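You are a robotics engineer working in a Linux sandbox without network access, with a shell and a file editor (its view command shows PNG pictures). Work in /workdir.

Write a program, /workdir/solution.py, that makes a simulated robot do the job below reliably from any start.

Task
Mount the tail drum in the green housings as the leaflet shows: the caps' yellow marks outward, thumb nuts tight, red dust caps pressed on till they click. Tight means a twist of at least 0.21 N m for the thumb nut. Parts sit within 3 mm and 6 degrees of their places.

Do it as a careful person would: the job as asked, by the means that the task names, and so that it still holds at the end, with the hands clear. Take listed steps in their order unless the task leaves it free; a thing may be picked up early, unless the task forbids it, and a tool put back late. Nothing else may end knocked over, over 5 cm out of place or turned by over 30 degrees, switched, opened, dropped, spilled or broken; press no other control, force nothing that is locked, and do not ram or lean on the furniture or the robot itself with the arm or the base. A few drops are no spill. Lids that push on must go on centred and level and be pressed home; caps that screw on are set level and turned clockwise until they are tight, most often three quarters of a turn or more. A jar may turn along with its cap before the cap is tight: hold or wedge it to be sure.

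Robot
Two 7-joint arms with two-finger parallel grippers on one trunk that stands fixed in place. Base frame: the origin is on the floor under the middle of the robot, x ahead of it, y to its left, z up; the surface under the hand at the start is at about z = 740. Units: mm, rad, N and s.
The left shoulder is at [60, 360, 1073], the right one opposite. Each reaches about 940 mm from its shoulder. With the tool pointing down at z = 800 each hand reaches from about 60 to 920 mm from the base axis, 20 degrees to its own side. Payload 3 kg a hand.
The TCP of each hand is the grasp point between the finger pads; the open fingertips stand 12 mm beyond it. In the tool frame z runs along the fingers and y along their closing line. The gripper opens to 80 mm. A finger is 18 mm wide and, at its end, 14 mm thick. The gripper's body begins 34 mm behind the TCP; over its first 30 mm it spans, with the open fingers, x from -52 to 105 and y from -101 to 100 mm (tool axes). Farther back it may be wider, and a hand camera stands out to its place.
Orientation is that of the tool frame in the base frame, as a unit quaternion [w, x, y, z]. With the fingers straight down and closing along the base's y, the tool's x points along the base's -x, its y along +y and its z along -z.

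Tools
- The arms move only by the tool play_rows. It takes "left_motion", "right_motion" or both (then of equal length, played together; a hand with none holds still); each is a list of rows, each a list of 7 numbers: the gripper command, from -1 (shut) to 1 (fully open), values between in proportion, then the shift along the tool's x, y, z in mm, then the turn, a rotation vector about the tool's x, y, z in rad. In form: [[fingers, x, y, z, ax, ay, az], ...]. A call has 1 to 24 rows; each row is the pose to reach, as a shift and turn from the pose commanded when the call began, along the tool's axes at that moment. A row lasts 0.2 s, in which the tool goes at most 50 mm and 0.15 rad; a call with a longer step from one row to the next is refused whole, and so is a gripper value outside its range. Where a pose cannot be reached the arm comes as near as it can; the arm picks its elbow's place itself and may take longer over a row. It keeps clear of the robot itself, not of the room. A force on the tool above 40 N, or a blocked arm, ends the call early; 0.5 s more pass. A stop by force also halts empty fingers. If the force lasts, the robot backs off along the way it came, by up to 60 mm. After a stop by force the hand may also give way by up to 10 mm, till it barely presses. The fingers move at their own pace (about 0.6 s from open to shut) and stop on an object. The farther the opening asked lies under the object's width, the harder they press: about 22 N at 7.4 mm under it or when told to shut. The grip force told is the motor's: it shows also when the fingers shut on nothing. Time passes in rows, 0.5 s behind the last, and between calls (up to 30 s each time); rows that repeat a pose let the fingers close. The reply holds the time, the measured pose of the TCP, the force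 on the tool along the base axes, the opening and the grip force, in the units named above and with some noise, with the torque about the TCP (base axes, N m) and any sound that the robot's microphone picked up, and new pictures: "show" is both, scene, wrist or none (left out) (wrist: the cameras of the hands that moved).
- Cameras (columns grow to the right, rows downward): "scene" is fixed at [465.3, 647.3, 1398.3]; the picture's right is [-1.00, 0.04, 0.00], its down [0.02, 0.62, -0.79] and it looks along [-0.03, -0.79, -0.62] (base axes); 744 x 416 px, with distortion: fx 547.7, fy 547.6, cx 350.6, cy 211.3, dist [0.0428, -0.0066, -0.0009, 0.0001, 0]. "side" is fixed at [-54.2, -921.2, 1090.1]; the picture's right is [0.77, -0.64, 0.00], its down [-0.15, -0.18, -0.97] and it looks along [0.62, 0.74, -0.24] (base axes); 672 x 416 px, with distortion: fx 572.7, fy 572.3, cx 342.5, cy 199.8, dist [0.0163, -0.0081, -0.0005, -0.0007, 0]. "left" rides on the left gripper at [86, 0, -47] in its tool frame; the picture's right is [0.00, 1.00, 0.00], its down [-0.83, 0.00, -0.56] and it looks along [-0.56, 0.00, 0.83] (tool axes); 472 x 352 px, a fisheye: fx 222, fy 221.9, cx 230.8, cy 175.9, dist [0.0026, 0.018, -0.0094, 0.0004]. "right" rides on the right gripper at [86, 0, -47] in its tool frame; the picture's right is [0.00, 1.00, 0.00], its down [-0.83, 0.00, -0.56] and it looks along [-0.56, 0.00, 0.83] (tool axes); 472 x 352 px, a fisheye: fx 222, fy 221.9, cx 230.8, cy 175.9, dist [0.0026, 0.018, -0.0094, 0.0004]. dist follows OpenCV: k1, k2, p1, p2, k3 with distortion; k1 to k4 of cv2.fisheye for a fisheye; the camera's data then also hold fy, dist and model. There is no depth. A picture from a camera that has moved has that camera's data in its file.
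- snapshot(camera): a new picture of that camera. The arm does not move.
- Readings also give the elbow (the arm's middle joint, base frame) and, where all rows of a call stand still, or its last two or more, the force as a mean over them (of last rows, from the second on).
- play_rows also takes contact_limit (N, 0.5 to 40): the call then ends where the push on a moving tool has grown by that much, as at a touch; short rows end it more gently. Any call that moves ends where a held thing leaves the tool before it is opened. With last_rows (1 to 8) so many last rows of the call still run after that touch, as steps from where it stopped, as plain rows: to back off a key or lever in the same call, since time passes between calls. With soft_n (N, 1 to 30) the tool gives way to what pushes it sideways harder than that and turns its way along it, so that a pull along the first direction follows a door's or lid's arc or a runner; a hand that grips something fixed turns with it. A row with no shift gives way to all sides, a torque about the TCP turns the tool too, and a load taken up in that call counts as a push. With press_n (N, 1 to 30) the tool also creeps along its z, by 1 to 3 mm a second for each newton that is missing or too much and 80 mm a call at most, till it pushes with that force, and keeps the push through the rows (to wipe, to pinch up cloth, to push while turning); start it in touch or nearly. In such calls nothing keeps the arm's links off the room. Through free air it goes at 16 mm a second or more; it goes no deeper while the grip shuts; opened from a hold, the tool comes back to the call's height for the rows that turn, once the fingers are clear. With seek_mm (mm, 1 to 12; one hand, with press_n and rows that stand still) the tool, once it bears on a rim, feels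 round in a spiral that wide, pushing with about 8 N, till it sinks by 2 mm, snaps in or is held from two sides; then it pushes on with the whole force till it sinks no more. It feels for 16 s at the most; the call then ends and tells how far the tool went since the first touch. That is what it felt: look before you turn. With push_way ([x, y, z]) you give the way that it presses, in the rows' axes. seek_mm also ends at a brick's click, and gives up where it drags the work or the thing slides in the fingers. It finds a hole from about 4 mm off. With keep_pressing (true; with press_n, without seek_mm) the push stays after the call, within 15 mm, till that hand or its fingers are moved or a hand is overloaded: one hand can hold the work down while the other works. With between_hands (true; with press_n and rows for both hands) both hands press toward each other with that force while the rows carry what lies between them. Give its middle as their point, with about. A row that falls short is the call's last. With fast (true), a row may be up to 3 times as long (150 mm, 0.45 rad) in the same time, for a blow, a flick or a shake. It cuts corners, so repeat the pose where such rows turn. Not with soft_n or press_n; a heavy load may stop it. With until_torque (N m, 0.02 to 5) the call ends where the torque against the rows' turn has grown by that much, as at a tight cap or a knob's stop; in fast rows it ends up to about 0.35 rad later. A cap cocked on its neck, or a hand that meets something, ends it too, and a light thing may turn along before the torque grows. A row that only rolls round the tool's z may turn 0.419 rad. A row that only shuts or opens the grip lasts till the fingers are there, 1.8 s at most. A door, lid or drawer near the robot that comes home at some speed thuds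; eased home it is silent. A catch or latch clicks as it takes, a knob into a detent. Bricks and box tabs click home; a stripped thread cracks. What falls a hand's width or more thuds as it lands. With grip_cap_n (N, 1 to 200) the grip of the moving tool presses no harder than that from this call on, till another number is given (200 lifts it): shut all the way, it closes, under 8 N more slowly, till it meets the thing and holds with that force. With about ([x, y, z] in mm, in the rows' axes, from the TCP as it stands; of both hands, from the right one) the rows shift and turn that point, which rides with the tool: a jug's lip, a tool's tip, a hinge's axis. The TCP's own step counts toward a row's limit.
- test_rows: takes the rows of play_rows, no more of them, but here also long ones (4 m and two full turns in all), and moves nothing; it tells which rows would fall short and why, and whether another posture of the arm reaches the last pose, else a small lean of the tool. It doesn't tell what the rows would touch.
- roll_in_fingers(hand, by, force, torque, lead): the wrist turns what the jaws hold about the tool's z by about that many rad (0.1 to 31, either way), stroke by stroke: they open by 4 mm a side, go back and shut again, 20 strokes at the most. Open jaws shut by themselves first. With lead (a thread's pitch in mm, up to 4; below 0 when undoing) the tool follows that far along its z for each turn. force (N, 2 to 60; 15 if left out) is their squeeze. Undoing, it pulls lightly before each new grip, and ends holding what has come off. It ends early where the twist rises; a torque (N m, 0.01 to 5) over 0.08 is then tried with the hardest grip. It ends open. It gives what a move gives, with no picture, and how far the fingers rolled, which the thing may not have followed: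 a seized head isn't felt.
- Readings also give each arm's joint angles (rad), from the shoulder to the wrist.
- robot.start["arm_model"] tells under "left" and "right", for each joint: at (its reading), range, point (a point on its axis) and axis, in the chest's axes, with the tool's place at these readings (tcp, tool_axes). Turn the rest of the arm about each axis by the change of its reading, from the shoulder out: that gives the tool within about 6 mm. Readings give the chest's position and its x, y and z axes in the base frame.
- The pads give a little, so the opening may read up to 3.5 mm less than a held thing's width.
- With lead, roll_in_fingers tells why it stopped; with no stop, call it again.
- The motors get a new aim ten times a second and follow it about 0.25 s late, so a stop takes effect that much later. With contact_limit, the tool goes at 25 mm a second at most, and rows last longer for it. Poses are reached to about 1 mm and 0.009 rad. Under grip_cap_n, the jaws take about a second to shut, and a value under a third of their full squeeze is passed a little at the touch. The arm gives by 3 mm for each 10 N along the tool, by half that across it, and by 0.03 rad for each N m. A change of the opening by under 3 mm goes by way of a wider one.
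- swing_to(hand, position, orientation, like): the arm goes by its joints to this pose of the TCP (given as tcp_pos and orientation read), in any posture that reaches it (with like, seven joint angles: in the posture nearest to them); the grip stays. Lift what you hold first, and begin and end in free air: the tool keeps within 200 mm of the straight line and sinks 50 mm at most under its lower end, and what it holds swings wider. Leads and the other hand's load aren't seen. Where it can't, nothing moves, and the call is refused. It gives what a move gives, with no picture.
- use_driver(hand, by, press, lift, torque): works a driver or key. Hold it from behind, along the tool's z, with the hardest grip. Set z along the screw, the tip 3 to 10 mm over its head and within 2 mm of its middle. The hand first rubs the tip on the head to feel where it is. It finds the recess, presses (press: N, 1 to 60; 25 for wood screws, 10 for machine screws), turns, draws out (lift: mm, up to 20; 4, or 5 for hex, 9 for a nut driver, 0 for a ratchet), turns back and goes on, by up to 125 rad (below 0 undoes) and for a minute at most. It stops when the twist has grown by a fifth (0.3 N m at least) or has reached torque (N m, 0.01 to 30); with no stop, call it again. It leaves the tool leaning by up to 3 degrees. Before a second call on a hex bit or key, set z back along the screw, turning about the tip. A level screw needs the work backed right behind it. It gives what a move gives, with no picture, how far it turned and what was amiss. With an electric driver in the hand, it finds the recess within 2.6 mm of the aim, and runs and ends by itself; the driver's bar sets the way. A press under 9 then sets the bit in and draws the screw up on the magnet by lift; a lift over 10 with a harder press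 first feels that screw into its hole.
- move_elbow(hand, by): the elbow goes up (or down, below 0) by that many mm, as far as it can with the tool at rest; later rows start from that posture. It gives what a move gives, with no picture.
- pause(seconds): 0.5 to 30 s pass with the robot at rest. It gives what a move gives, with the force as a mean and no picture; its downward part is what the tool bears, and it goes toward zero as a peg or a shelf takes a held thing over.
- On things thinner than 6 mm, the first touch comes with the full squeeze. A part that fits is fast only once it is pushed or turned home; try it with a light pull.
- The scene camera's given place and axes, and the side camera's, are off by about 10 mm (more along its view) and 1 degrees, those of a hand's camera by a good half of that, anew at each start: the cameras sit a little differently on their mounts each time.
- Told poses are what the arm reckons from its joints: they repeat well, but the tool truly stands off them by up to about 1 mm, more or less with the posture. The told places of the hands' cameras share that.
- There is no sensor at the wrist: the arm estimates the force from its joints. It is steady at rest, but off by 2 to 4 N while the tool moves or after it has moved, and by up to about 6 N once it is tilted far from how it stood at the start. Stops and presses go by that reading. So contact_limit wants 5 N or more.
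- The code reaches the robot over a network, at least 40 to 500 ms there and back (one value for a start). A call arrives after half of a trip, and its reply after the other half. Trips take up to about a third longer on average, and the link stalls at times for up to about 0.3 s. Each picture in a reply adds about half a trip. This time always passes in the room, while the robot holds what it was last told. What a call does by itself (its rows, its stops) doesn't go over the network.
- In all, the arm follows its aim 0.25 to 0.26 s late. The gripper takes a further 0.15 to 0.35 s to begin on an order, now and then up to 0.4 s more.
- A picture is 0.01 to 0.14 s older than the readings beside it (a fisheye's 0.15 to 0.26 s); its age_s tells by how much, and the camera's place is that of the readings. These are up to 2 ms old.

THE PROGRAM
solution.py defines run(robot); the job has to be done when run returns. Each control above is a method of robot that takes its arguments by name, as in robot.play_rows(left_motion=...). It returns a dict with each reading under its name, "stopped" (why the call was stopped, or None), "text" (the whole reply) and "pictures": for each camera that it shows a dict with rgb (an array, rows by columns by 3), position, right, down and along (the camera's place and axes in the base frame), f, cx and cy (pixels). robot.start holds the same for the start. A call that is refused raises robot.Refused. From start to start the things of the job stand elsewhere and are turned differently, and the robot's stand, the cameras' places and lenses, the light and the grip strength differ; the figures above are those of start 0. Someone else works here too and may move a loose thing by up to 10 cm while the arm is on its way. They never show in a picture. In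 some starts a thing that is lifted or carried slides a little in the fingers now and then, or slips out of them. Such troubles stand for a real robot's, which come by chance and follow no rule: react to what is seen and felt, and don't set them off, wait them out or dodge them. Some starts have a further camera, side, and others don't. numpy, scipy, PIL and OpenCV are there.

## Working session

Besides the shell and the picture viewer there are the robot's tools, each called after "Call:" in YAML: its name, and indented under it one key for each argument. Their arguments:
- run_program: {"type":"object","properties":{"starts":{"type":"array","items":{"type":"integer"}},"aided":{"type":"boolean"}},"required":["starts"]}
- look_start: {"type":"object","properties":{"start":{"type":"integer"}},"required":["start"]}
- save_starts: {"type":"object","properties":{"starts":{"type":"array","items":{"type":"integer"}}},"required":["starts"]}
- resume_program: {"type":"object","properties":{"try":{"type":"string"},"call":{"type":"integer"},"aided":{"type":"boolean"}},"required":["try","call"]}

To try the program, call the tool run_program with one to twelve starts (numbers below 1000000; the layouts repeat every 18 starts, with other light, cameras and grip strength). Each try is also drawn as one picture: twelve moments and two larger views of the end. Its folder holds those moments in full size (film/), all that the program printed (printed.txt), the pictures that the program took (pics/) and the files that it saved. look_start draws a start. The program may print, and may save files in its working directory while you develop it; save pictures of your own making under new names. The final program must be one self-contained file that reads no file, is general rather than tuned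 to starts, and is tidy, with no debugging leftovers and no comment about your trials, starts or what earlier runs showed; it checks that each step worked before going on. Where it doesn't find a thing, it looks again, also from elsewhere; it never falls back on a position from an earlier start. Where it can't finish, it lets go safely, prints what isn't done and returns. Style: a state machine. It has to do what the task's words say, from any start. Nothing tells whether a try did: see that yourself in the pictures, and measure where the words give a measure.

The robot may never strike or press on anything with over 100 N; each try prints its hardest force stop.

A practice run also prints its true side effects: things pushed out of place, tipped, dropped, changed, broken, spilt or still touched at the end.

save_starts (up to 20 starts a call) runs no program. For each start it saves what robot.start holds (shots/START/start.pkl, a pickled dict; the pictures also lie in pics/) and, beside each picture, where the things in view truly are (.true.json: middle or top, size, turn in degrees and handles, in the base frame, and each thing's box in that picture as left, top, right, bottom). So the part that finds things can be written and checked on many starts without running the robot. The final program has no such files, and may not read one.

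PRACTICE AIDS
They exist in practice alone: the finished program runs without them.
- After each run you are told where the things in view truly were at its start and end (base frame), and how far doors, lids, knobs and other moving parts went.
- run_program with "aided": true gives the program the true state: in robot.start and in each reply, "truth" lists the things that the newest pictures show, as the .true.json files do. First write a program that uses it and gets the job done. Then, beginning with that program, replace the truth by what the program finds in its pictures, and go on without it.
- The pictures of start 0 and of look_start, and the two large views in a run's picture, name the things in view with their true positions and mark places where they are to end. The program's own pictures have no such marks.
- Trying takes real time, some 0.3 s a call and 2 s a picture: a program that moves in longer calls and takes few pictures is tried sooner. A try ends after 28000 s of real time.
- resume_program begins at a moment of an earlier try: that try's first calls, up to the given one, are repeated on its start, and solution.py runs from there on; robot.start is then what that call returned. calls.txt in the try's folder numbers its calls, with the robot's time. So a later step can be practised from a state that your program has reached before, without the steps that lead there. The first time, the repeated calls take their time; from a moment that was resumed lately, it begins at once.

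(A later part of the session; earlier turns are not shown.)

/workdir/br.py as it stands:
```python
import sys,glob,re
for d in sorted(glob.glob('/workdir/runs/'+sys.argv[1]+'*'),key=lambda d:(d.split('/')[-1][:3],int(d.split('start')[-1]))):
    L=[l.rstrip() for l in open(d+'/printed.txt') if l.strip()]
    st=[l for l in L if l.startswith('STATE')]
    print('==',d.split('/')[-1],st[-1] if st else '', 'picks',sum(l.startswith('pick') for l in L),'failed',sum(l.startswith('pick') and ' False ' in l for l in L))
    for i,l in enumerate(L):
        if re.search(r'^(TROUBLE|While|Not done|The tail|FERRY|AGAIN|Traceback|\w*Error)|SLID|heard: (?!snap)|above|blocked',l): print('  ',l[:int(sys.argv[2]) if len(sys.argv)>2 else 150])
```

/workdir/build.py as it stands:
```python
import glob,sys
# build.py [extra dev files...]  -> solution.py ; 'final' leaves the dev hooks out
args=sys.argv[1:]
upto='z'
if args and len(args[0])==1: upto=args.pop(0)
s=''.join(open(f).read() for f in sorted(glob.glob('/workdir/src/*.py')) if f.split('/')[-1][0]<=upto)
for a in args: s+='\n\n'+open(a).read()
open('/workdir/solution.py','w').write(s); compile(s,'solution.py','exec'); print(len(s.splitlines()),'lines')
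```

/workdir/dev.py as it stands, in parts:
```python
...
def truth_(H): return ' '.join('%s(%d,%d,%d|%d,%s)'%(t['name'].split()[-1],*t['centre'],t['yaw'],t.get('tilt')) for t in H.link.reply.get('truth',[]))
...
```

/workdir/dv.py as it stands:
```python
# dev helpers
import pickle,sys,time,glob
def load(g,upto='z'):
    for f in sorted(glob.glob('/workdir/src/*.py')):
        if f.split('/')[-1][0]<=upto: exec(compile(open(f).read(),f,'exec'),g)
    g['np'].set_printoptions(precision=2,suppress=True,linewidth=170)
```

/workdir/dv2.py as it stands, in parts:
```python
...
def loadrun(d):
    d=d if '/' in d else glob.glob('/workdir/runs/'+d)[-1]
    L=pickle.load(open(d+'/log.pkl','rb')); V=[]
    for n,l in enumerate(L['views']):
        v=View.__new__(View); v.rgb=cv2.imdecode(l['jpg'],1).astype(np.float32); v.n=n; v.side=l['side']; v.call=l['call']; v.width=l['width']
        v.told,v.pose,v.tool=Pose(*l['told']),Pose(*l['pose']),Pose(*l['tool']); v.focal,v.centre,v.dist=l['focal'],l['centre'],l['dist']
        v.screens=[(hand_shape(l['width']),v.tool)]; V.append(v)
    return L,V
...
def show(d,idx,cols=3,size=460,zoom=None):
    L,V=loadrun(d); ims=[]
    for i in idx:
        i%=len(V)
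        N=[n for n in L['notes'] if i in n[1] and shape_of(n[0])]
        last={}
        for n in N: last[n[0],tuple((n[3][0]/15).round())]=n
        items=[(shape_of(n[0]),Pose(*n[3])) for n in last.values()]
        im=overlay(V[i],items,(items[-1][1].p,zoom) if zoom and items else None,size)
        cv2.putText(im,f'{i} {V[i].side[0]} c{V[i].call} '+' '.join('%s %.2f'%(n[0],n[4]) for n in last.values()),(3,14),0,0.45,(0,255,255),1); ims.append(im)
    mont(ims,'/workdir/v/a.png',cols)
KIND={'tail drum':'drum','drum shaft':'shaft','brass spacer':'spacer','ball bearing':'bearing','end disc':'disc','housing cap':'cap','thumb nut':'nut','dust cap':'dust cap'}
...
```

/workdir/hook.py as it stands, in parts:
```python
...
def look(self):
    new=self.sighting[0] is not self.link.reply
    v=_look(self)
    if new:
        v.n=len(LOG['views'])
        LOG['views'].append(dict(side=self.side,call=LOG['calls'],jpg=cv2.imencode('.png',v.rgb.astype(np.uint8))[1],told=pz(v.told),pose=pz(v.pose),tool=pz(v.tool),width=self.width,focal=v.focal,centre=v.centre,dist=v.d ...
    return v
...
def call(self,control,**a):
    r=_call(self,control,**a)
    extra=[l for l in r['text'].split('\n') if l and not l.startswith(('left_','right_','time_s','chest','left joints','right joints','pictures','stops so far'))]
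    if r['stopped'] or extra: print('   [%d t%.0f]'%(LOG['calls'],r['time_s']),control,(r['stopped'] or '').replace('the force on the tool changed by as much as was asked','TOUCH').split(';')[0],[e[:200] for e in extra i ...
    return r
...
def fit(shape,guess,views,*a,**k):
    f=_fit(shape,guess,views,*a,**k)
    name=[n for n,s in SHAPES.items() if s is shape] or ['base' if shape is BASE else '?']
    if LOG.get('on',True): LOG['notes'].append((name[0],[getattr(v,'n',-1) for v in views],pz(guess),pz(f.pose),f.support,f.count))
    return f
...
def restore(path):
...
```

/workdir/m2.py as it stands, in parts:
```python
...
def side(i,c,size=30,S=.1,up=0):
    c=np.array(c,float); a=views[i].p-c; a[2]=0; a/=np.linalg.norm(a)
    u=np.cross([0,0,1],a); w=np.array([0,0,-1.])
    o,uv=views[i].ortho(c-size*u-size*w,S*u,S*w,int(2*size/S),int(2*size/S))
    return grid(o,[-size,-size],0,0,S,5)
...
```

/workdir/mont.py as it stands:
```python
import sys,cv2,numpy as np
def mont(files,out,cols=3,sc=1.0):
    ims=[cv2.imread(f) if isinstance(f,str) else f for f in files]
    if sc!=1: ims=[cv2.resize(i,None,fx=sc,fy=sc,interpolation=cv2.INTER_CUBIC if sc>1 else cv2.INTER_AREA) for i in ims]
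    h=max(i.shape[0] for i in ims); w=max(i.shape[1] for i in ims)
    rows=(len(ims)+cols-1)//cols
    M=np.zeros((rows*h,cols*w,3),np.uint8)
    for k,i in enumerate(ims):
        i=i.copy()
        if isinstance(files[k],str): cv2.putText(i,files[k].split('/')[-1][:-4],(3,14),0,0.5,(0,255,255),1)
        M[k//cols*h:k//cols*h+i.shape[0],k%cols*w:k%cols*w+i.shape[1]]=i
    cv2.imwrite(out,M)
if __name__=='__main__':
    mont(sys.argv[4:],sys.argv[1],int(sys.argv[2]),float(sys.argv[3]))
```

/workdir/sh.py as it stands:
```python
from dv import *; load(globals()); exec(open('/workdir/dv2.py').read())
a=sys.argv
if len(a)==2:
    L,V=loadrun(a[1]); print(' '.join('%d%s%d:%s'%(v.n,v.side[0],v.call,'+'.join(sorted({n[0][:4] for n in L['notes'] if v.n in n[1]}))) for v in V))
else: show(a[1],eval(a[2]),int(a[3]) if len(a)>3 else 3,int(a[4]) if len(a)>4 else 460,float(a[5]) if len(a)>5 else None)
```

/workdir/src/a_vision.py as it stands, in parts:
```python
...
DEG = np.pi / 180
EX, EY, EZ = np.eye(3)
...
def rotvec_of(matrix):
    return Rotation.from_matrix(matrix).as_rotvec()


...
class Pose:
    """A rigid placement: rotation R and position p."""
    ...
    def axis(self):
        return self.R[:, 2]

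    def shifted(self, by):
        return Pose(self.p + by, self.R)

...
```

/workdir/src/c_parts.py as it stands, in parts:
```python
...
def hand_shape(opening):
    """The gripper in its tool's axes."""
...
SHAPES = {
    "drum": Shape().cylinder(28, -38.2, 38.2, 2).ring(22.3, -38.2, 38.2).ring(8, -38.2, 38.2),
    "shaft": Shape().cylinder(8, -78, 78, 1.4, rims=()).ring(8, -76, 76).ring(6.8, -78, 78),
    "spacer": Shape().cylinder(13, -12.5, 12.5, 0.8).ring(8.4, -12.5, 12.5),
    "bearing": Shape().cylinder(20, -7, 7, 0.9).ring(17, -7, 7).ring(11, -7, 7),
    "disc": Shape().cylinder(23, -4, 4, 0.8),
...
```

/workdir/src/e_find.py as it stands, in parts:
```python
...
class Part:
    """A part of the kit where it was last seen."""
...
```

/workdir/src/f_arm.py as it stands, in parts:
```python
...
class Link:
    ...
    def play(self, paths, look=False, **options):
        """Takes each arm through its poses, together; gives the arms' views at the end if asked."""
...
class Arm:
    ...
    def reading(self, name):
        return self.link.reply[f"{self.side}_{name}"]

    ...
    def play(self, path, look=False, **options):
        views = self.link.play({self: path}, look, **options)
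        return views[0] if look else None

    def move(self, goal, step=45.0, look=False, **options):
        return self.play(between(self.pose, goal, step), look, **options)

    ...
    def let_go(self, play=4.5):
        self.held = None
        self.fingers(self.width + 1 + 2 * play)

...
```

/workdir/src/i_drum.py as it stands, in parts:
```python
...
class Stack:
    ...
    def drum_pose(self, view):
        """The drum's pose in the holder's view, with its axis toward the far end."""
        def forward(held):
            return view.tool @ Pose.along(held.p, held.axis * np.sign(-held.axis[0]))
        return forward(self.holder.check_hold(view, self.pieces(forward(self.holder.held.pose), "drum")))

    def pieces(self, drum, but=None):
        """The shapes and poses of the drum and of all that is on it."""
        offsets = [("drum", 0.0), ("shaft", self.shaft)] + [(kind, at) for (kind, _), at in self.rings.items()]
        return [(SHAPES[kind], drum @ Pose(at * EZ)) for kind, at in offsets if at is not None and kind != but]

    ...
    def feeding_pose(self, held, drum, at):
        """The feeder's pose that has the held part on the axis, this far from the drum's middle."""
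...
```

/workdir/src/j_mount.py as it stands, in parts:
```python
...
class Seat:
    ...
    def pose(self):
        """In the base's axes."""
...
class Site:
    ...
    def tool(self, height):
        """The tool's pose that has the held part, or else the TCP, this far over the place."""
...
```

Call:
run_program:
  starts: [0,1,2,4,5]
  aided: true

```text
start 0: the program ran to its end; ended at 560 s after 246 calls; force stops 0; side effects: none; picture: runs/017_start0/film.png
truly, at the start (base frame, mm): tail drum middle [415.0, -58.0, 786.0], turned -93.0 degrees; drum shaft middle [408.0, -218.0, 768.0], turned -93.0 degrees; brass spacer middle [476.0, 193.0, 753.0], turned -19.0 degrees; ball bearing middle [320.0, -119.0, 760.0], turned 147.0 degrees; end disc middle [396.0, 107.0, 780.0], turned -85.0 degrees; housing cap middle [602.0, 172.0, 763.0], turned 97.0 degrees; brass spacer middle [603.0, -478.0, 753.0], turned 124.0 degrees; ball bearing middle [497.0, -475.0, 760.0], turned -78.0 degrees; end disc middle [383.0, -445.0, 780.0], turned -77.0 degrees; housing cap middle [700.0, -442.0, 763.0], turned 166.0 degrees; dust cap middle [326.0, 173.0, 748.0], turned 107.0 degrees; thumb nut middle [426.0, 36.0, 747.0], turned -176.0 degrees; thumb nut middle [588.0, 34.0, 747.0], turned -27.0 degrees; dust cap middle [669.0, -208.0, 748.0], turned -77.0 degrees; thumb nut middle [556.0, -302.0, 747.0], turned -168.0 degrees; thumb nut middle [490.0, -380.0, 747.0], turned 74.0 degrees
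truly, at the end (base frame, mm): tail drum middle [560.0, -129.0, 782.0], turned -90.0 degrees; drum shaft middle [560.0, -138.0, 783.0], turned 90.0 degrees; brass spacer middle [560.0, -78.0, 783.0], turned 90.0 degrees; ball bearing middle [637.0, 85.0, 747.0], turned -46.0 degrees; end disc middle [396.0, 107.0, 780.0], turned -85.0 degrees; housing cap middle [602.0, 172.0, 763.0], turned 97.0 degrees; brass spacer middle [560.0, -197.0, 783.0], turned -90.0 degrees; ball bearing middle [432.0, 5.0, 747.0], turned -106.0 degrees; end disc middle [383.0, -445.0, 780.0], turned -77.0 degrees; housing cap middle [700.0, -442.0, 763.0], turned 166.0 degrees; dust cap middle [326.0, 173.0, 748.0], turned 107.0 degrees; thumb nut middle [426.0, 38.0, 747.0], turned -177.0 degrees; thumb nut middle [587.0, 38.0, 747.0], turned -24.0 degrees; dust cap middle [669.0, -208.0, 748.0], turned -77.0 degrees; thumb nut middle [556.0, -302.0, 747.0], turned -168.0 degrees; thumb nut middle [490.0, -380.0, 747.0], turned 74.0 degrees

start 1: the program ran to its end; ended at 849 s after 366 calls; force stops 0; side effects: none; picture: runs/017_start1/film.png
truly, at the start (base frame, mm): tail drum middle [658.0, 234.0, 768.0], turned 162.0 degrees; drum shaft middle [594.0, -57.0, 768.0], turned -90.0 degrees; brass spacer middle [773.0, 347.0, 753.0], turned 60.0 degrees; ball bearing middle [473.0, 292.0, 760.0], turned -3.0 degrees; end disc middle [535.0, 189.0, 780.0], turned -95.0 degrees; housing cap middle [782.0, 156.0, 763.0], turned -109.0 degrees; brass spacer middle [665.0, -437.0, 753.0], turned 65.0 degrees; ball bearing middle [715.0, -344.0, 760.0], turned 125.0 degrees; end disc middle [559.0, -285.0, 780.0], turned -98.0 degrees; housing cap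 middle [695.0, -239.0, 763.0], turned 120.0 degrees; dust cap middle [695.0, 297.0, 748.0], turned 168.0 degrees; thumb nut middle [735.0, 279.0, 747.0], turned 10.0 degrees; thumb nut middle [674.0, 349.0, 747.0], turned -84.0 degrees; dust cap middle [516.0, -410.0, 748.0], turned -166.0 degrees; thumb nut middle [828.0, -405.0, 747.0], turned -97.0 degrees; thumb nut middle [774.0, -347.0, 747.0], turned -57.0 degrees
truly, at the end (base frame, mm): tail drum middle [710.0, -31.0, 783.0], turned 90.0 degrees; drum shaft middle [710.0, -29.0, 783.0], turned 90.0 degrees; brass spacer middle [710.0, 20.0, 783.0], turned 90.0 degrees; ball bearing middle [710.0, 43.0, 784.0], turned 90.0 degrees; end disc middle [709.0, 54.0, 784.0], turned -90.0 degrees; housing cap middle [709.0, 46.0, 807.0], turned 90.0 degrees; brass spacer middle [710.0, -82.0, 783.0], turned -90.0 degrees; ball bearing middle [710.0, -102.0, 784.0], turned -90.0 degrees; end disc middle [710.0, -113.0, 784.0], turned -90.0 degrees; housing cap middle [710.0, -106.0, 807.0], turned -90.0 degrees; dust cap middle [695.0, 297.0, 748.0], turned 168.0 degrees; thumb nut middle [664.0, 46.0, 821.0], turned -44.0 degrees; thumb nut middle [674.0, 349.0, 747.0], turned -84.0 degrees; dust cap middle [516.0, -410.0, 748.0], turned -166.0 degrees; thumb nut middle [828.0, -405.0, 747.0], turned -97.0 degrees; thumb nut middle [652.0, -433.0, 747.0], turned -49.0 degrees

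start 2: the program ran to its end; ended at 1069 s after 419 calls; force stops 0; side effects: none; picture: runs/017_start2/film.png
truly, at the start (base frame, mm): tail drum middle [602.0, 426.0, 768.0], turned -94.0 degrees; drum shaft middle [452.0, -20.0, 768.0], turned -90.0 degrees; brass spacer middle [362.0, 353.0, 753.0], turned 110.0 degrees; ball bearing middle [375.0, 90.0, 760.0], turned -135.0 degrees; end disc middle [404.0, 238.0, 780.0], turned -91.0 degrees; housing cap middle [675.0, 283.0, 763.0], turned 173.0 degrees; brass spacer middle [469.0, -327.0, 753.0], turned -144.0 degrees; ball bearing middle [367.0, 42.0, 760.0], turned 73.0 degrees; end disc middle [470.0, -250.0, 780.0], turned -83.0 degrees; housing cap middle [741.0, -217.0, 763.0], turned -38.0 degrees; dust cap middle [581.0, 214.0, 748.0], turned -158.0 degrees; thumb nut middle [716.0, 156.0, 747.0], turned 6.0 degrees; thumb nut middle [713.0, -12.0, 747.0], turned -70.0 degrees; dust cap middle [655.0, -197.0, 748.0], turned 109.0 degrees; thumb nut middle [566.0, -263.0, 747.0], turned -34.0 degrees; thumb nut middle [383.0, -283.0, 747.0], turned -109.0 degrees
truly, at the end (base frame, mm): tail drum middle [610.0, 70.0, 783.0], turned -90.0 degrees; drum shaft middle [610.0, 71.0, 783.0], turned 90.0 degrees; brass spacer middle [610.0, 19.0, 783.0], turned -90.0 degrees; ball bearing middle [610.0, 142.0, 784.0], turned 90.0 degrees; end disc middle [610.0, 154.0, 784.0], turned -90.0 degrees; housing cap middle [610.0, -5.0, 807.0], turned -90.0 degrees; brass spacer middle [610.0, 121.0, 783.0], turned 90.0 degrees; ball bearing middle [610.0, -1.0, 784.0], turned -90.0 degrees; end disc middle [610.0, -13.0, 784.0], turned -90.0 degrees; housing cap middle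 [609.0, 147.0, 807.0], turned 90.0 degrees; dust cap middle [581.0, 214.0, 748.0], turned -158.0 degrees; thumb nut middle [716.0, 156.0, 747.0], turned 6.0 degrees; thumb nut middle [713.0, -12.0, 747.0], turned -70.0 degrees; dust cap middle [655.0, -197.0, 748.0], turned 109.0 degrees; thumb nut middle [566.0, -263.0, 747.0], turned -34.0 degrees; thumb nut middle [564.0, 146.0, 813.0], turned -113.0 degrees

start 4: the program ran to its end; ended at 2019 s after 520 calls; force stops 0; side effects: none; picture: runs/017_start4/film.png
truly, at the start (base frame, mm): tail drum middle [514.0, 255.0, 768.0], turned -93.0 degrees; drum shaft middle [400.0, -90.0, 768.0], turned -90.0 degrees; brass spacer middle [477.0, 114.0, 753.0], turned 161.0 degrees; ball bearing middle [423.0, 139.0, 760.0], turned 6.0 degrees; end disc middle [360.0, 156.0, 779.0], turned -118.0 degrees; housing cap middle [625.0, 191.0, 763.0], turned 121.0 degrees; brass spacer middle [357.0, -353.0, 753.0], turned 36.0 degrees; ball bearing middle [574.0, -281.0, 760.0], turned 101.0 degrees; end disc middle [429.0, -318.0, 780.0], turned -119.0 degrees; housing cap middle [585.0, -391.0, 763.0], turned -9.0 degrees; dust cap middle [463.0, -107.0, 748.0], turned 86.0 degrees; thumb nut middle [686.0, 289.0, 747.0], turned 75.0 degrees; thumb nut middle [334.0, 97.0, 747.0], turned 95.0 degrees; dust cap middle [738.0, -310.0, 748.0], turned 83.0 degrees; thumb nut middle [336.0, -245.0, 747.0], turned 12.0 degrees; thumb nut middle [662.0, -101.0, 747.0], turned -95.0 degrees
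truly, at the end (base frame, mm): tail drum middle [558.0, -31.0, 783.0], turned -90.0 degrees; drum shaft middle [558.0, -29.0, 783.0], turned 90.0 degrees; brass spacer middle [558.0, 20.0, 783.0], turned -90.0 degrees; ball bearing middle [558.0, 42.0, 784.0], turned 90.0 degrees; end disc middle [558.0, 54.0, 783.0], turned -90.0 degrees; housing cap middle [558.0, 46.0, 807.0], turned 90.0 degrees; brass spacer middle [558.0, -82.0, 783.0], turned -90.0 degrees; ball bearing middle [558.0, -102.0, 784.0], turned -90.0 degrees; end disc middle [558.0, -113.0, 783.0], turned -90.0 degrees; housing cap middle [558.0, -106.0, 807.0], turned -90.0 degrees; dust cap middle [463.0, -107.0, 748.0], turned 86.0 degrees; thumb nut middle [604.0, 46.0, 813.0], turned 116.0 degrees; thumb nut middle [512.0, -106.0, 813.0], turned 29.0 degrees; dust cap middle [738.0, -310.0, 748.0], turned 83.0 degrees; thumb nut middle [512.0, 46.0, 813.0], turned 10.0 degrees; thumb nut middle [662.0, -101.0, 747.0], turned -95.0 degrees

start 5: the program ran to its end; ended at 142 s after 50 calls; force stops 2, the hardest at 40 N; side effects: tail axle is still touched; spacer is still touched; picture: runs/017_start5/film.png
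truly, at the start (base frame, mm): tail drum middle [531.0, 256.0, 768.0], turned -23.0 degrees; drum shaft middle [369.0, -44.0, 768.0], turned -94.0 degrees; brass spacer middle [416.0, 201.0, 753.0], turned -119.0 degrees; ball bearing middle [456.0, 111.0, 760.0], turned -12.0 degrees; end disc middle [410.0, 245.0, 780.0], turned -90.0 degrees; housing cap middle [640.0, 218.0, 763.0], turned 170.0 degrees; brass spacer middle [687.0, -182.0, 753.0], turned 75.0 degrees; ball bearing middle [354.0, -386.0, 760.0], turned -54.0 degrees; end disc middle [419.0, -295.0, 780.0], turned -96.0 degrees; housing cap middle [526.0, -195.0, 763.0], turned 159.0 degrees; dust cap middle [483.0, 222.0, 748.0], turned -114.0 degrees; thumb nut middle [347.0, 377.0, 747.0], turned -33.0 degrees; thumb nut middle [672.0, 7.0, 747.0], turned -60.0 degrees; dust cap middle [623.0, -177.0, 748.0], turned 131.0 degrees; thumb nut middle [612.0, -254.0, 747.0], turned -85.0 degrees; thumb nut middle [690.0, -112.0, 747.0], turned 178.0 degrees
truly, at the end (base frame, mm): tail drum middle [531.0, 256.0, 768.0], turned -23.0 degrees; drum shaft middle [718.0, -369.0, 854.0], turned 164.0 degrees; brass spacer middle [509.0, -4.0, 986.0], turned 15.0 degrees; ball bearing middle [456.0, 111.0, 760.0], turned -12.0 degrees; end disc middle [410.0, 245.0, 780.0], turned -90.0 degrees; housing cap middle [640.0, 218.0, 763.0], turned 170.0 degrees; brass spacer middle [687.0, -182.0, 753.0], turned 75.0 degrees; ball bearing middle [354.0, -386.0, 760.0], turned -54.0 degrees; end disc middle [419.0, -295.0, 780.0], turned -96.0 degrees; housing cap middle [526.0, -195.0, 763.0], turned 159.0 degrees; dust cap middle [483.0, 222.0, 748.0], turned -114.0 degrees; thumb nut middle [347.0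, 377.0, 747.0], turned -33.0 degrees; thumb nut middle [672.0, 7.0, 747.0], turned -60.0 degrees; dust cap middle [623.0, -177.0, 748.0], turned 131.0 degrees; thumb nut middle [612.0, -254.0, 747.0], turned -85.0 degrees; thumb nut middle [690.0, -112.0, 747.0], turned 178.0 degrees
```

```bash
cd /workdir; python br.py 017
```

```text
== 017_start0 STATE FINISH t552 call 243 picks 6 failed 0
      [105 t266] play_rows  ['heard: thud']
      [129 t315] play_rows  ['heard: thud']
   TROUBLE While fitting the end discs: the left bearing does not go in against its lip. t366 call 155 views 71
   TROUBLE While fitting the end discs: the left bearing does not go in against its lip. t412 call 177 views 83
   TROUBLE While fitting the end discs: the left bearing does not go in against its lip. t459 call 199 views 95
   TROUBLE While fitting the end discs: the left bearing does not go in against its lip. t505 call 221 views 107
   TROUBLE While fitting the end discs: the left bearing does not go in against its lip. t552 call 243 views 119
   Not done: fitting the end discs; fitting the caps; fitting and tightening the thumb nuts; pressing on the dust caps; the last look at the work.
== 017_start1 STATE FINISH t836 call 359 picks 16 failed 3
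   FERRY put down spacer [ 484.06 -262.22  752.54]
      hold v52 spacer SLID [ 0.81 -0.    3.07] firm [ 3.24  0.1  -1.69] free [ 3.29  0.06 -1.71] ax [0.   0.01 0.11] 0.66
   TROUBLE While putting on the spacers and bearings: the right hand did not get to where it was sent. t262 call 121 views 64
   TROUBLE While putting on the spacers and bearings: no bearing could be taken. t272 call 125 views 68
   AGAIN bearing [469.28 310.37 760.03] -> (array([471.23, 290.71, 759.96]), array([-0.97,  0.24,  0.  ]), 0.23)
      hold v88 disc SLID [ 0.31  0.   25.17] firm [ 3.62  0.39 -5.83] free [ 5.3   0.44 -8.18] ax [-0.   -0.   -0.03] 0.82
   TROUBLE While fitting the end discs: the disc stopped 12 mm over its seat. t400 call 180 views 90
   TROUBLE While fitting the end discs: the disc stopped 11 mm over its seat. t434 call 195 views 100
   TROUBLE While fitting the end discs: the disc stopped 12 mm over its seat. t469 call 210 views 110
   TROUBLE While fitting the end discs: the disc stopped 12 mm over its seat. t510 call 224 views 120
      hold v128 disc SLID [ 3.92  0.39 19.34] firm [-5.26 -1.1   5.62] free [-6.28 -1.16  6.45] ax [0.01 0.   0.02] 0.63
      hold v136 disc SLID [ 1.04  0.   26.01] firm [ 2.68 -0.01 -4.14] free [ 2.97 -0.08 -4.45] ax [-0.01 -0.    0.01] 0.80
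   TROUBLE While fitting and tightening the thumb nuts: the left near nut is not on its stud. t707 call 313 views 154
   TROUBLE While fitting and tightening the thumb nuts: the nut stopped 18 mm over its seat. t761 call 332 views 166
      hold v174 nut SLID [-0.3 -0.  10.3] firm [ 1.73  0.08 -1.83] free [ 2.38  0.15 -2.2 ] ax [21.87  0.    4.18] 0.34
      hold v175 nut SLID [1.43 0.08 8.46] firm [-2.62  0.4   6.62] free [-2.81  0.42  6.71] ax [14.87 -0.    8.83] 0.62
   TROUBLE While fitting and tightening the thumb nuts: the nut stopped 16 mm over its seat. t799 call 346 views 176
   TROUBLE While fitting and tightening the thumb nuts: the right hand did not get to where it was sent. t818 call 353 views 185
   TROUBLE While fitting and tightening the thumb nuts: the right hand did not get to where it was sent. t836 call 359 views 194
   Not done: fitting and tightening the thumb nuts; pressing on the dust caps; the last look at the work.
      hold v194 nut SLID [-1.19  0.47 15.09] firm [-0.65 -0.88 -0.47] free [-1.55 -1.02  0.05] ax [10.47 -0.   11.26] 0.27
   FERRY put down nut [ 654.41 -430.31  749.53]
== 017_start2 STATE FINISH t1063 call 416 picks 53 failed 42
      hold v48 spacer SLID [-0.11 -0.    8.6 ] firm [ 1.94  0.94 -0.69] free [ 1.99  0.96 -0.72] ax [-0.01  0.01 -1.25] 0.65
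   AGAIN cap [677.5  282.89 739.97] -> (array([677.37, 283.26, 739.94]), array([-0.,  0.,  1.]), 0.35)
   TROUBLE While fitting and tightening the thumb nuts: no nut could be taken. t756 call 264 views 119
   TROUBLE While fitting and tightening the thumb nuts: no nut could be taken. t833 call 302 views 143
   TROUBLE While fitting and tightening the thumb nuts: no nut could be taken. t910 call 340 views 167
   TROUBLE While fitting and tightening the thumb nuts: no nut could be taken. t987 call 378 views 191
   TROUBLE While fitting and tightening the thumb nuts: no nut could be taken. t1063 call 416 views 215
   Not done: fitting and tightening the thumb nuts; pressing on the dust caps; the last look at the work.
== 017_start4 STATE FINISH t2013 call 517 picks 54 failed 40
   FERRY put down bearing [ 562.79 -214.38  760.06]
   TROUBLE While fitting and tightening the thumb nuts: the right near nut does not come tight. t1498 call 318 views 128
   TROUBLE While fitting and tightening the thumb nuts: no nut could be taken. t1664 call 365 views 155
   TROUBLE While fitting and tightening the thumb nuts: no nut could be taken. t1751 call 403 views 179
   TROUBLE While fitting and tightening the thumb nuts: no nut could be taken. t1839 call 441 views 203
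   TROUBLE While fitting and tightening the thumb nuts: no nut could be taken. t1926 call 479 views 227
   TROUBLE While fitting and tightening the thumb nuts: no nut could be taken. t2013 call 517 views 251
   Not done: fitting and tightening the thumb nuts; pressing on the dust caps; the last look at the work.
== 017_start5 STATE FINISH t139 call 49 picks 2 failed 0
   TROUBLE While taking up the drum: the left hand did not get to where it was sent. t63 call 21 views 29
   TROUBLE While looking round again: a move was stopped in row 2 (right hand): the force on the tool passed its limit at 40 N (the readings are from aft
   TROUBLE While looking round again: a move was stopped in row 5 (right hand): the force on the tool passed its limit at 40 N (the readings are from aft
   TROUBLE While putting the shaft through the drum: the drum is not seen in the other hand. t112 call 41 views 48
   TROUBLE While putting the shaft through the drum: the drum is not seen in the other hand. t139 call 49 views 59
   Not done: putting the shaft through the drum; putting on the spacers and bearings; setting the drum into the housings; fitting the end discs; fitting 
      [50 t142] play_rows stopped in row 13 (right hand): the arm was blocked (hand on something outside) ['the right wrist leant on something, up to 37 
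   TROUBLE While letting go and clearing the hands: a move was stopped in row 13 (right hand): the arm was blocked (hand on something outside); the comma
```

```bash
cd /workdir; grep -v '^ *$' runs/017_start0/printed.txt | sed -n '/STATE SHAFT/,/STATE SEAT/p' | cut -c1-170
```

```text
STATE SHAFT t77 call 22
pick right shaft cost 0.4 True [ 408.76 -216.74  767.86] moved [ 1.67  1.04 -0.21] merit 0.65 w 15.5 [0.42 0.   1.92] t90
   hold v32 shaft  [0.42 0.   1.92] firm [ 0.09  0.65 -0.46] free [ 0.1   0.67 -0.59] ax [0.   0.05 0.21] 0.72
   hold v33 shaft  [0.42 0.   1.92] firm [ 0.03  0.68 -0.4 ] free [ 0.05  0.69 -0.5 ] ax [0.   0.02 0.07] 0.78
   aim mismatch [1.3  1.49 1.86]
STATE RINGS t115 call 38
   shaft 0.3
pick right spacer cost 1.6 True [ 603.05 -476.16  752.95] moved [-0.45  1.12 -0.1 ] merit 0.66 w 25.2 [1.2  0.   6.39] t141
   hold v39 spacer  [1.2  0.   6.39] firm [ 0.04  0.48 -0.03] free [ 0.92  0.63 -0.5 ] ax [0.   0.01 0.12] 0.71
   hold v40 spacer  [1.2  0.   6.39] firm [ 0.26  0.46 -0.06] free [ 0.89  0.44 -0.43] ax [0.   0.01 0.34] 0.72
   aim mismatch [1.04 1.06 1.27]
   shaft 0.3
   shaft 0.3
   rings {('spacer', 1): 51.4}
STATE RINGS t167 call 64
pick right spacer cost 2.5 True [475.65 193.5  752.94] moved [ 0.02  0.48 -0.14] merit 0.61 w 25.2 [-0.39  0.    6.42] t188
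   hold v46 spacer  [-0.39  0.    6.42] firm [-0.13  0.46 -0.3 ] free [ 0.61  0.56 -0.73] ax [-0.    0.01  0.19] 0.68
   hold v47 spacer  [-0.39  0.    6.42] firm [ 0.15  0.27 -0.37] free [ 1.07  0.36 -0.88] ax [-0.    0.01  0.45] 0.66
   aim mismatch [1.38 1.73 1.63]
   shaft 0.3
   shaft 0.4
   rings {('spacer', 1): 51.4, ('spacer', -1): -50.6}
STATE RINGS t220 call 85
pick right bearing cost 0.3 True [ 320.99 -117.96  760.06] moved [1.54 1.38 0.09] merit 0.43 w 39.2 [-0.33  0.   -0.3 ] t239
   hold v53 bearing  [-0.33  0.   -0.3 ] firm [-0.18  0.32  0.09] free [-0.61  0.4   0.31] ax [-0.    0.01  0.07] 0.57
   hold v54 bearing  [-0.33  0.   -0.3 ] firm [-0.2  0.3  0.1] free [-0.61  0.33  0.33] ax [-0.    0.01  0.1 ] 0.53
   aim mismatch [1.5  1.39 1.32]
   shaft 0.4
   [105 t266] play_rows  ['heard: thud']
   shaft 4.6
   rings {('spacer', 1): 51.4, ('spacer', -1): -50.6, ('bearing', 1): 74.2}
STATE RINGS t266 call 106
   shaft 0.6
pick right bearing cost 0.4 True [ 497.94 -474.13  759.92] moved [-1.33  1.24  0.02] merit 0.59 w 39.2 [ 0.84  0.   -0.21] t292
   hold v61 bearing  [ 0.84  0.   -0.21] firm [-0.01  0.25 -0.25] free [ 0.06  0.27 -0.33] ax [ 0.    0.01 -0.01] 0.61
   hold v62 bearing  [ 0.84  0.   -0.21] firm [ 0.09  0.24 -0.25] free [ 0.17  0.27 -0.34] ax [ 0.    0.01 -0.01] 0.55
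   aim mismatch [0.43 0.95 1.62]
   shaft 0.4
   [129 t315] play_rows  ['heard: thud']
   rings {('spacer', 1): 51.4, ('spacer', -1): -50.6, ('bearing', 1): 74.2, ('bearing', -1): -72.1}
STATE SEAT t317 call 130
```

```bash
cd /workdir; sed -n '96,107p' runs/017_start0/calls.txt | tr '\n' ';'; cat > exp4.py <<'EOF'
def main(robot):
    H,J,state=restore('/workdir/runs/017_start0/ck_85.pkl')
    L,R=H.arms; R.held=None
    def tr(tag):
        r=H.link.reply; print(tag,R.pose.p,R.width,R.reading('ft_force'),[(t['name'][-5:],t['centre'],t['yaw'],t.get('tilt')) for t in r.get('truth',[]) if t['centre'][2]>900 and t['name'][-5:] in('aring','shaft',' drum')])
    R.grip=-1
    v=R.look(); L.look(); R.play([R.pose]*2); tr('held')
    R.let_go(); tr('open'); R.look()
    H.link.call('pause',seconds=2); tr('wait')
    for k in range(4):
        R.move(R.pose.shifted(2.5*EX),step=12); tr('out'); 
    R.look()
    for k in range(4):
        R.move(R.pose.shifted(-10*EY),step=12); tr('aside')
    R.look()
EOF
python build.py hook.py dev.py exp4.py
```

```text
96 251.7 s play_rows;97 253.7 s play_rows;98 256.4 s play_rows;99 257.4 s play_rows;100 259.4 s play_rows;101 260.6 s play_rows;102 261.0 s snapshot;103 262.9 s play_rows;104 264.6 s play_rows;105 266.2 s play_rows;106 266.6 s snapshot;107 270.3 s play_rows;2073 lines
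```

Call:
resume_program:
  try: "017_start0"
  call: 103
  aided: true

```text
start 0: the program ran to its end; ended at 280 s after 16 calls; force stops 0; side effects: tail drum is still touched; ball bearing is still touched; picture: runs/018_start0/film.png
truly, at the start (base frame, mm): tail drum middle [415.0, -58.0, 786.0], turned -93.0 degrees; drum shaft middle [408.0, -218.0, 768.0], turned -93.0 degrees; brass spacer middle [476.0, 193.0, 753.0], turned -19.0 degrees; ball bearing middle [320.0, -119.0, 760.0], turned 147.0 degrees; end disc middle [396.0, 107.0, 780.0], turned -85.0 degrees; housing cap middle [602.0, 172.0, 763.0], turned 97.0 degrees; brass spacer middle [603.0, -478.0, 753.0], turned 124.0 degrees; ball bearing middle [497.0, -475.0, 760.0], turned -78.0 degrees; end disc middle [383.0, -445.0, 780.0], turned -77.0 degrees; housing cap middle [700.0, -442.0, 763.0], turned 166.0 degrees; dust cap middle [326.0, 173.0, 748.0], turned 107.0 degrees; thumb nut middle [426.0, 36.0, 747.0], turned -176.0 degrees; thumb nut middle [588.0, 34.0, 747.0], turned -27.0 degrees; dust cap middle [669.0, -208.0, 748.0], turned -77.0 degrees; thumb nut middle [556.0, -302.0, 747.0], turned -168.0 degrees; thumb nut middle [490.0, -380.0, 747.0], turned 74.0 degrees
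truly, at the end (base frame, mm): tail drum middle [510.0, -7.0, 985.0], turned 0.0 degrees; drum shaft middle [501.0, -7.0, 984.0], turned 180.0 degrees; brass spacer middle [449.0, -6.0, 983.0], turned 180.0 degrees; ball bearing middle [595.0, -41.0, 979.0], turned 0.0 degrees; end disc middle [396.0, 107.0, 780.0], turned -85.0 degrees; housing cap middle [602.0, 172.0, 763.0], turned 97.0 degrees; brass spacer middle [561.0, -7.0, 984.0], turned 0.0 degrees; ball bearing middle [497.0, -475.0, 760.0], turned -78.0 degrees; end disc middle [383.0, -445.0, 780.0], turned -77.0 degrees; housing cap middle [700.0, -442.0, 763.0], turned 166.0 degrees; dust cap middle [326.0, 173.0, 748.0], turned 107.0 degrees; thumb nut middle [426.0, 36.0, 747.0], turned -176.0 degrees; thumb nut middle [588.0, 34.0, 747.0], turned -27.0 degrees; dust cap middle [669.0, -208.0, 748.0], turned -77.0 degrees; thumb nut middle [556.0, -302.0, 747.0], turned -168.0 degrees; thumb nut middle [490.0, -380.0, 747.0], turned 74.0 degrees
```

```bash
cd /workdir; grep -v '^ *$' runs/018_start0/printed.txt | cut -c1-260; python sh.py 018_start0 "[0,2,3,4]" 2 380
```

```text
held [584.8  -4.6 985.3] 39.2 [2.3, 1.2, -1.4] [(' drum', [510.0, -7.0, 985.0], -1.0, 100), ('shaft', [500.0, -7.0, 984.0], 179.0, 104), ('aring', [585.0, -5.0, 984.0], 0.0, 90)]
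open [584.9  -4.6 985.1] 49.7 [0.8, 1.0, -1.2] [(' drum', [510.0, -7.0, 985.0], 0.0, 100), ('shaft', [500.0, -7.0, 984.0], 180.0, 105), ('aring', [586.0, -4.0, 979.0], 0.0, 89)]
wait [584.9  -4.6 985.1] 49.7 [0.7, 0.8, -1.0] [(' drum', [510.0, -7.0, 985.0], 0.0, 100), ('shaft', [500.0, -7.0, 984.0], 180.0, 105), ('aring', [586.0, -3.0, 979.0], 0.0, 87)]
out [587.4  -4.4 984.8] 49.7 [-0.6, 0.9, -1.4] [(' drum', [510.0, -7.0, 985.0], 0.0, 100), ('shaft', [500.0, -7.0, 984.0], 180.0, 105), ('aring', [588.0, -2.0, 979.0], 0.0, 82)]
out [589.7  -4.6 985.3] 49.7 [-0.5, 0.5, -1.4] [(' drum', [510.0, -7.0, 984.0], 0.0, 100), ('shaft', [501.0, -7.0, 984.0], 180.0, 105), ('aring', [590.0, -2.0, 979.0], 0.0, 82)]
out [592.5  -4.6 985.2] 49.7 [-1.2, 0.6, -1.3] [(' drum', [510.0, -7.0, 985.0], 0.0, 100), ('shaft', [501.0, -7.0, 984.0], 180.0, 105), ('aring', [593.0, -2.0, 979.0], 0.0, 82)]
out [594.9  -4.5 985.3] 49.7 [-1.3, 0.8, -1.6] [(' drum', [510.0, -7.0, 985.0], 0.0, 100), ('shaft', [501.0, -7.0, 984.0], 180.0, 105), ('aring', [595.0, -2.0, 979.0], 0.0, 82)]
aside [595.  -14.5 985.4] 49.7 [-0.4, 1.7, -0.7] [(' drum', [510.0, -7.0, 985.0], 0.0, 100), ('shaft', [501.0, -7.0, 984.0], 180.0, 105), ('aring', [595.0, -12.0, 979.0], 0.0, 82)]
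aside [594.7 -24.  986.3] 49.7 [0.2, 2.0, -2.0] [(' drum', [510.0, -7.0, 984.0], 0.0, 100), ('shaft', [501.0, -6.0, 984.0], 180.0, 105), ('aring', [595.0, -21.0, 980.0], 0.0, 82)]
aside [594.3 -34.3 985.7] 49.7 [0.5, 1.8, -0.6] [(' drum', [510.0, -7.0, 985.0], 0.0, 100), ('shaft', [501.0, -7.0, 984.0], 180.0, 105), ('aring', [595.0, -32.0, 980.0], 0.0, 82)]
aside [594.2 -44.  985.4] 49.7 [0.6, 2.0, -1.5] [(' drum', [510.0, -7.0, 984.0], 0.0, 100), ('shaft', [501.0, -7.0, 984.0], 180.0, 105), ('aring', [594.0, -41.0, 979.0], 0.0, 82)]
```

```bash
cd /workdir; python sh.py 017_start0 | cut -c150-700; cat > s1.py <<'EOF'
from dv import *; load(globals()); exec(open('/workdir/dv2.py').read())
L,V=loadrun(sys.argv[1]); ims=[]
for i in eval(sys.argv[2]):
    v=V[i]; im=(255*(v.rgb/255)**0.8).astype(np.uint8)[:,:,::-1]; x0,y0,x1,y1=eval(sys.argv[3]); s=float(sys.argv[4])
    im=cv2.resize(im[y0:y1,x0:x1],None,fx=s,fy=s,interpolation=cv2.INTER_CUBIC); cv2.putText(im,f'{i}{v.side[0]} c{v.call}',(3,14),0,0.5,(0,255,255),1); ims.append(im)
mont(ims,'/workdir/v/a.png',int(sys.argv[5]))
EOF
python - <<'EOF'
import pickle
L=pickle.load(open('/workdir/runs/017_start0/log.pkl','rb')); print([(i,v['call']) for i,v in enumerate(L['views']) if v['side']=='left' and 25<i<66])
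EOF
```

```text
13:base 23r13:base 24l14:base 25r14: 26l16:drum 27l18:drum 28l22:drum 29r24:shaf 30r26:shaf 31l31:drum 32r32:drum+shaf 33r33:drum+shaf 34l39:drum 35l44:drum 36r46:spac 37r48:spac 38l53:drum 39r54:drum+shaf+spac 40r55:drum+shaf+spac 41l60:drum 42l64:drum 43r67:spac 44r69:spac 45l74:drum 46r75:drum+shaf+spac 47r76:drum+shaf+spac 48l81:drum 49l85:drum 50r88:bear 51r90:bear 52l95:drum 53r96:bear+drum+shaf 54r97:bear+drum+shaf 55l102:drum 56l106:drum 57l111:drum 58r113:bear 59r115:bear 60l120:drum 61r121:bear+drum+shaf 62r122:bear+drum+shaf 63l127:dr
[(26, 16), (27, 18), (28, 22), (31, 31), (34, 39), (35, 44), (38, 53), (41, 60), (42, 64), (45, 74), (48, 81), (49, 85), (52, 95), (55, 102), (56, 106), (57, 111), (60, 120), (63, 127), (64, 134), (65, 135)]
```

```bash
cd /workdir; python s1.py 017_start0 "[34,35,42,48,49,56]" "(130,130,330,352)" 2 3
```

```text
(no output)
```

View /workdir/v/a.png

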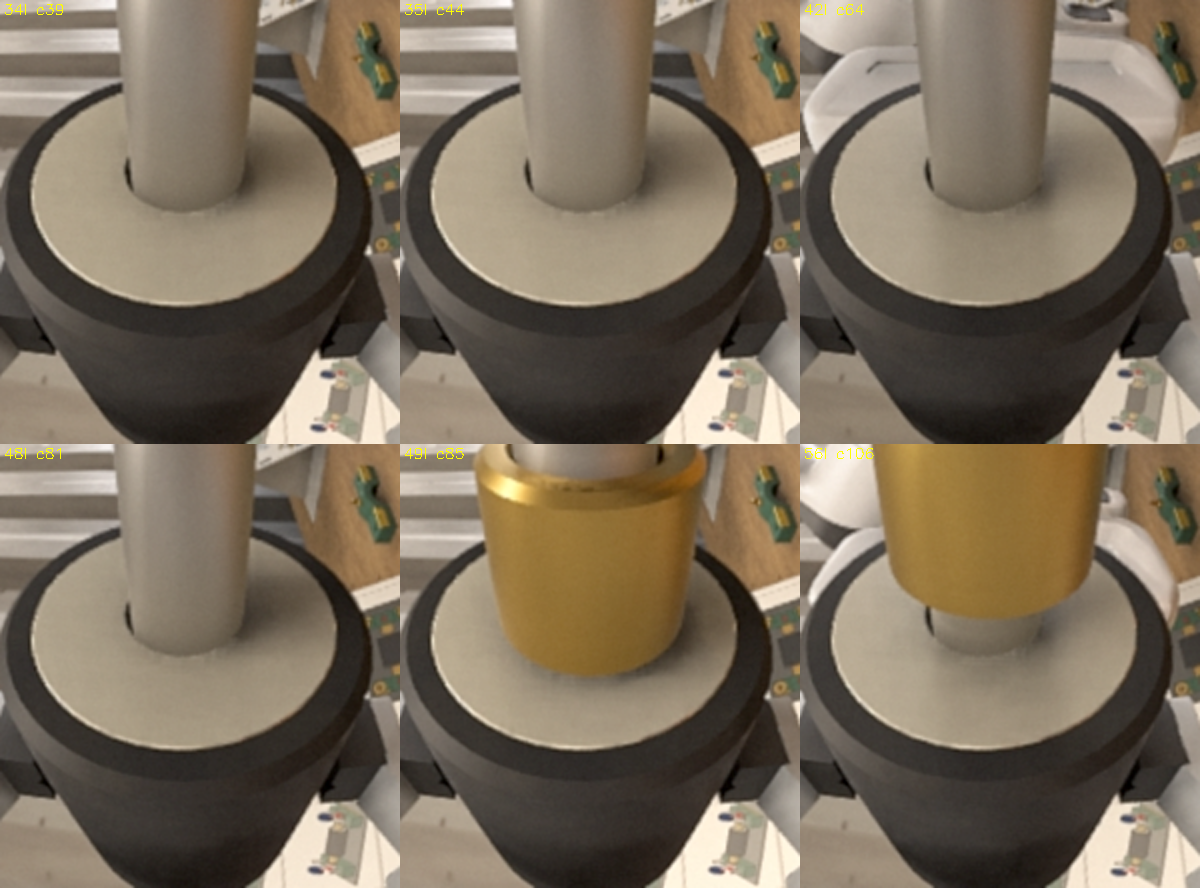

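```bash
cd /workdir; cat > s2.py <<'EOF'
from dv import *; load(globals()); exec(open('/workdir/dv2.py').read())
for run,idx in (('017_start0',[52,53,54,55,56,60,61,62]),('012_start0',[52,53,54])):
    L,V=loadrun(run); print(run)
    for i in idx:
        v=V[i]; print(i,v.side,'tool',v.tool.p,'cam',v.pose.p)
        for n in L['notes']:
            if n[1] and n[1][-1]==i and n[0] in('drum','shaft'):
                P=Pose(*n[3]); a=P.axis*np.sign(P.axis[0]); print('      ',n[0],n[1],P.p,'ax',a/DEG,'far',P.p+78*a,'%.2f'%n[4],n[5])
EOF
python s2.py; python sh.py 017_start0 "[53,54]" 2 500
```

```text
017_start0
52 left tool [509.45   0.32 984.65] cam [427.09  40.72 982.71]
       drum [52] [510.1   -5.95 984.68] ax [57.29 -0.2  -0.3 ] far [588.1   -6.23 984.27] 0.68 205
53 right tool [ 589.37  -57.59 1024.12] cam [ 507.43  -99.97 1024.94]
54 right tool [589.49 -59.26 947.99] cam [ 507.27 -101.09  948.55]
       drum [53, 54] [511.56  -4.54 985.99] ax [57.3  -0.22 -0.13] far [589.56  -4.84 985.82] 0.77 196
       shaft [53, 54] [512.    -4.48 985.48] ax [57.3  -0.22 -0.14] far [590.    -4.78 985.3 ] 0.62 98
55 left tool [509.44   0.32 985.21] cam [427.18  40.92 982.92]
       drum [55] [510.1   -5.91 985.19] ax [57.3  -0.24 -0.1 ] far [588.1   -6.24 985.05] 0.67 205
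56 left tool [509.84   0.12 985.07] cam [427.58  40.72 982.72]
       drum [56] [510.49  -6.15 985.09] ax [57.29 -0.32  0.05] far [588.49  -6.59 985.16] 0.68 205
       drum [56] [510.49  -6.15 985.09] ax [57.29 -0.32  0.05] far [588.49  -6.59 985.16] 0.68 205
60 left tool [509.85   0.34 985.08] cam [427.58  40.92 982.82]
       drum [60] [510.49  -5.93 985.1 ] ax [57.29 -0.31 -0.02] far [588.49  -6.35 985.07] 0.68 205
61 right tool [ 434.6   -57.57 1024.62] cam [ 352.29  -99.2  1025.06]
62 right tool [434.38 -59.33 948.06] cam [ 352.08 -101.    947.88]
       drum [61, 62] [510.89  -4.96 986.71] ax [57.29 -0.35  0.1 ] far [588.89  -5.44 986.85] 0.79 110
       shaft [61, 62] [511.73  -4.51 986.04] ax [57.29 -0.37  0.12] far [589.72  -5.01 986.21] 0.75 168
012_start0
52 left tool [509.92   0.68 984.82] cam [427.67  40.35 982.12]
       drum [52] [509.89  -5.39 984.67] ax [57.3   0.13  0.12] far [587.89  -5.21 984.84] 0.69 206
53 right tool [ 589.72  -55.48 1025.56] cam [ 507.63  -96.5  1025.39]
54 right tool [590.38 -57.31 948.49] cam [508.33 -98.4  947.93]
       drum [53, 54] [510.99  -3.65 985.83] ax [57.3   0.09  0.23] far [588.99  -3.52 986.14] 0.75 185
       shaft [53, 54] [511.58  -3.66 985.37] ax [57.3   0.09  0.22] far [589.58  -3.53 985.67] 0.63 97
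```

View /workdir/v/a.png

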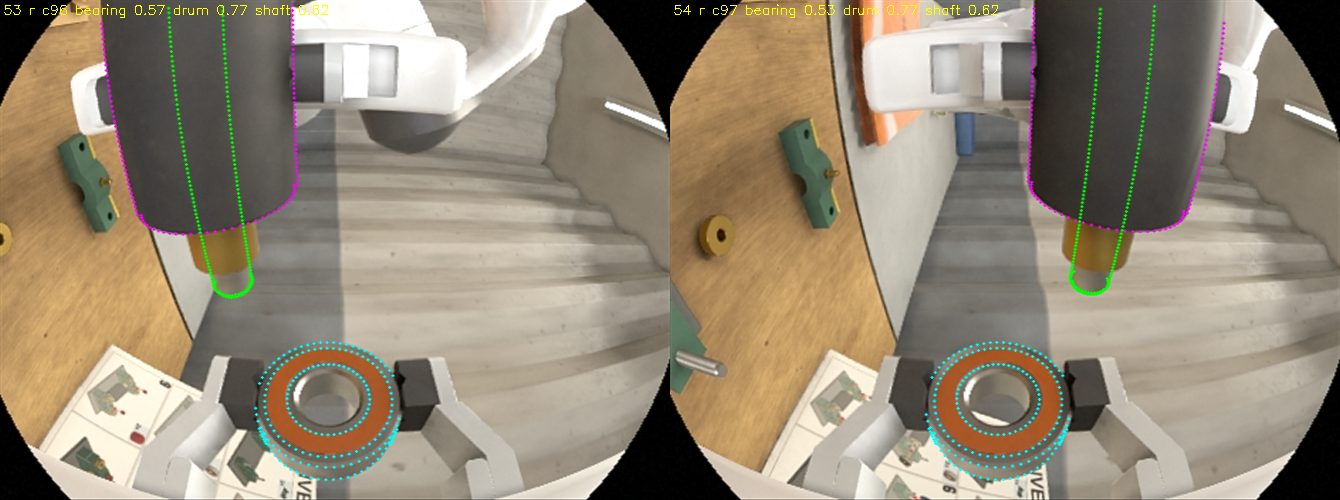

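```bash
cd /workdir; cat > exp4.py <<'EOF'
def main(robot):
    H,J,state=restore('/workdir/runs/017_start0/ck_85.pkl'); S=J.stack
    L,R=H.arms; R.held=Part('bearing',Pose.along([-0.33,0,-0.3],EX),0.55); R.held_width=R.width; R.grip=-1
    drum=S.drum_pose(L.look()); print('holder',drum.p)
    drum=drum.shifted(S.mismatch)
    Rm=S.feeding_pose(R.held.pose,drum,1).R
    holder=[(hand_shape(L.width),L.pose)]
    def est(views,tag):
        f=fit(SHAPES['drum'],drum,views,[2.5,2.5,2.5,.3,.3,.01],drum.R,S.pieces(drum,'drum')+holder)
        g=fit(SHAPES['shaft'],f.pose,views,[2.5,2.5,2.5,.1,.1,.01],drum.R,S.pieces(f.pose,'shaft')+holder,reaches=(3,2,1.5,1.5))
        h=fit(SHAPES['spacer'],f.pose@Pose(51.4*EZ),views,[2.5,2.5,2.5,.1,.1,.01],drum.R,S.pieces(f.pose,'spacer')+holder,reaches=(3,2,1.5,1.5))
        print(tag,'drum',f.pose.p,'%.2f'%f.support,'shaft',g.pose.p,'%.2f'%g.support,'spacer',h.pose.p,'%.2f'%h.support)
    for aside,rise,along in ((55,38,0),(55,20,0),(90,38,0),(90,65,0),(20,30,30),(0,30,30)):
        A=[];B=[]
        for r in (rise,-rise):
            goal=Pose(drum((78+along)*EZ)+aside*S.aside(drum)+r*EZ,Rm)
            if aside==20 and r>0: R.move(R.pose.shifted(35*EX))
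            a=R.move(goal,step=30,look=True); H.link.call('pause',seconds=1.5); b=R.look(); A.append(a); B.append(b)
            g=lambda v: cv2.cvtColor(v.rgb,cv2.COLOR_RGB2GRAY)[20:170,100:360]
            sh=cv2.phaseCorrelate(g(a),g(b))[0]
            print('    track',a.tool.p-goal.p,'later',b.tool.p-a.tool.p,'rot',rotvec_of(b.tool.R@a.tool.R.T)/DEG,'pix',np.array(sh))
        est(A,(aside,rise,'now  ')); est(B,(aside,rise,'later'))
    print(truth_(H),R.pose.p)
EOF
python build.py hook.py dev.py exp4.py
```

```text
2081 lines
```

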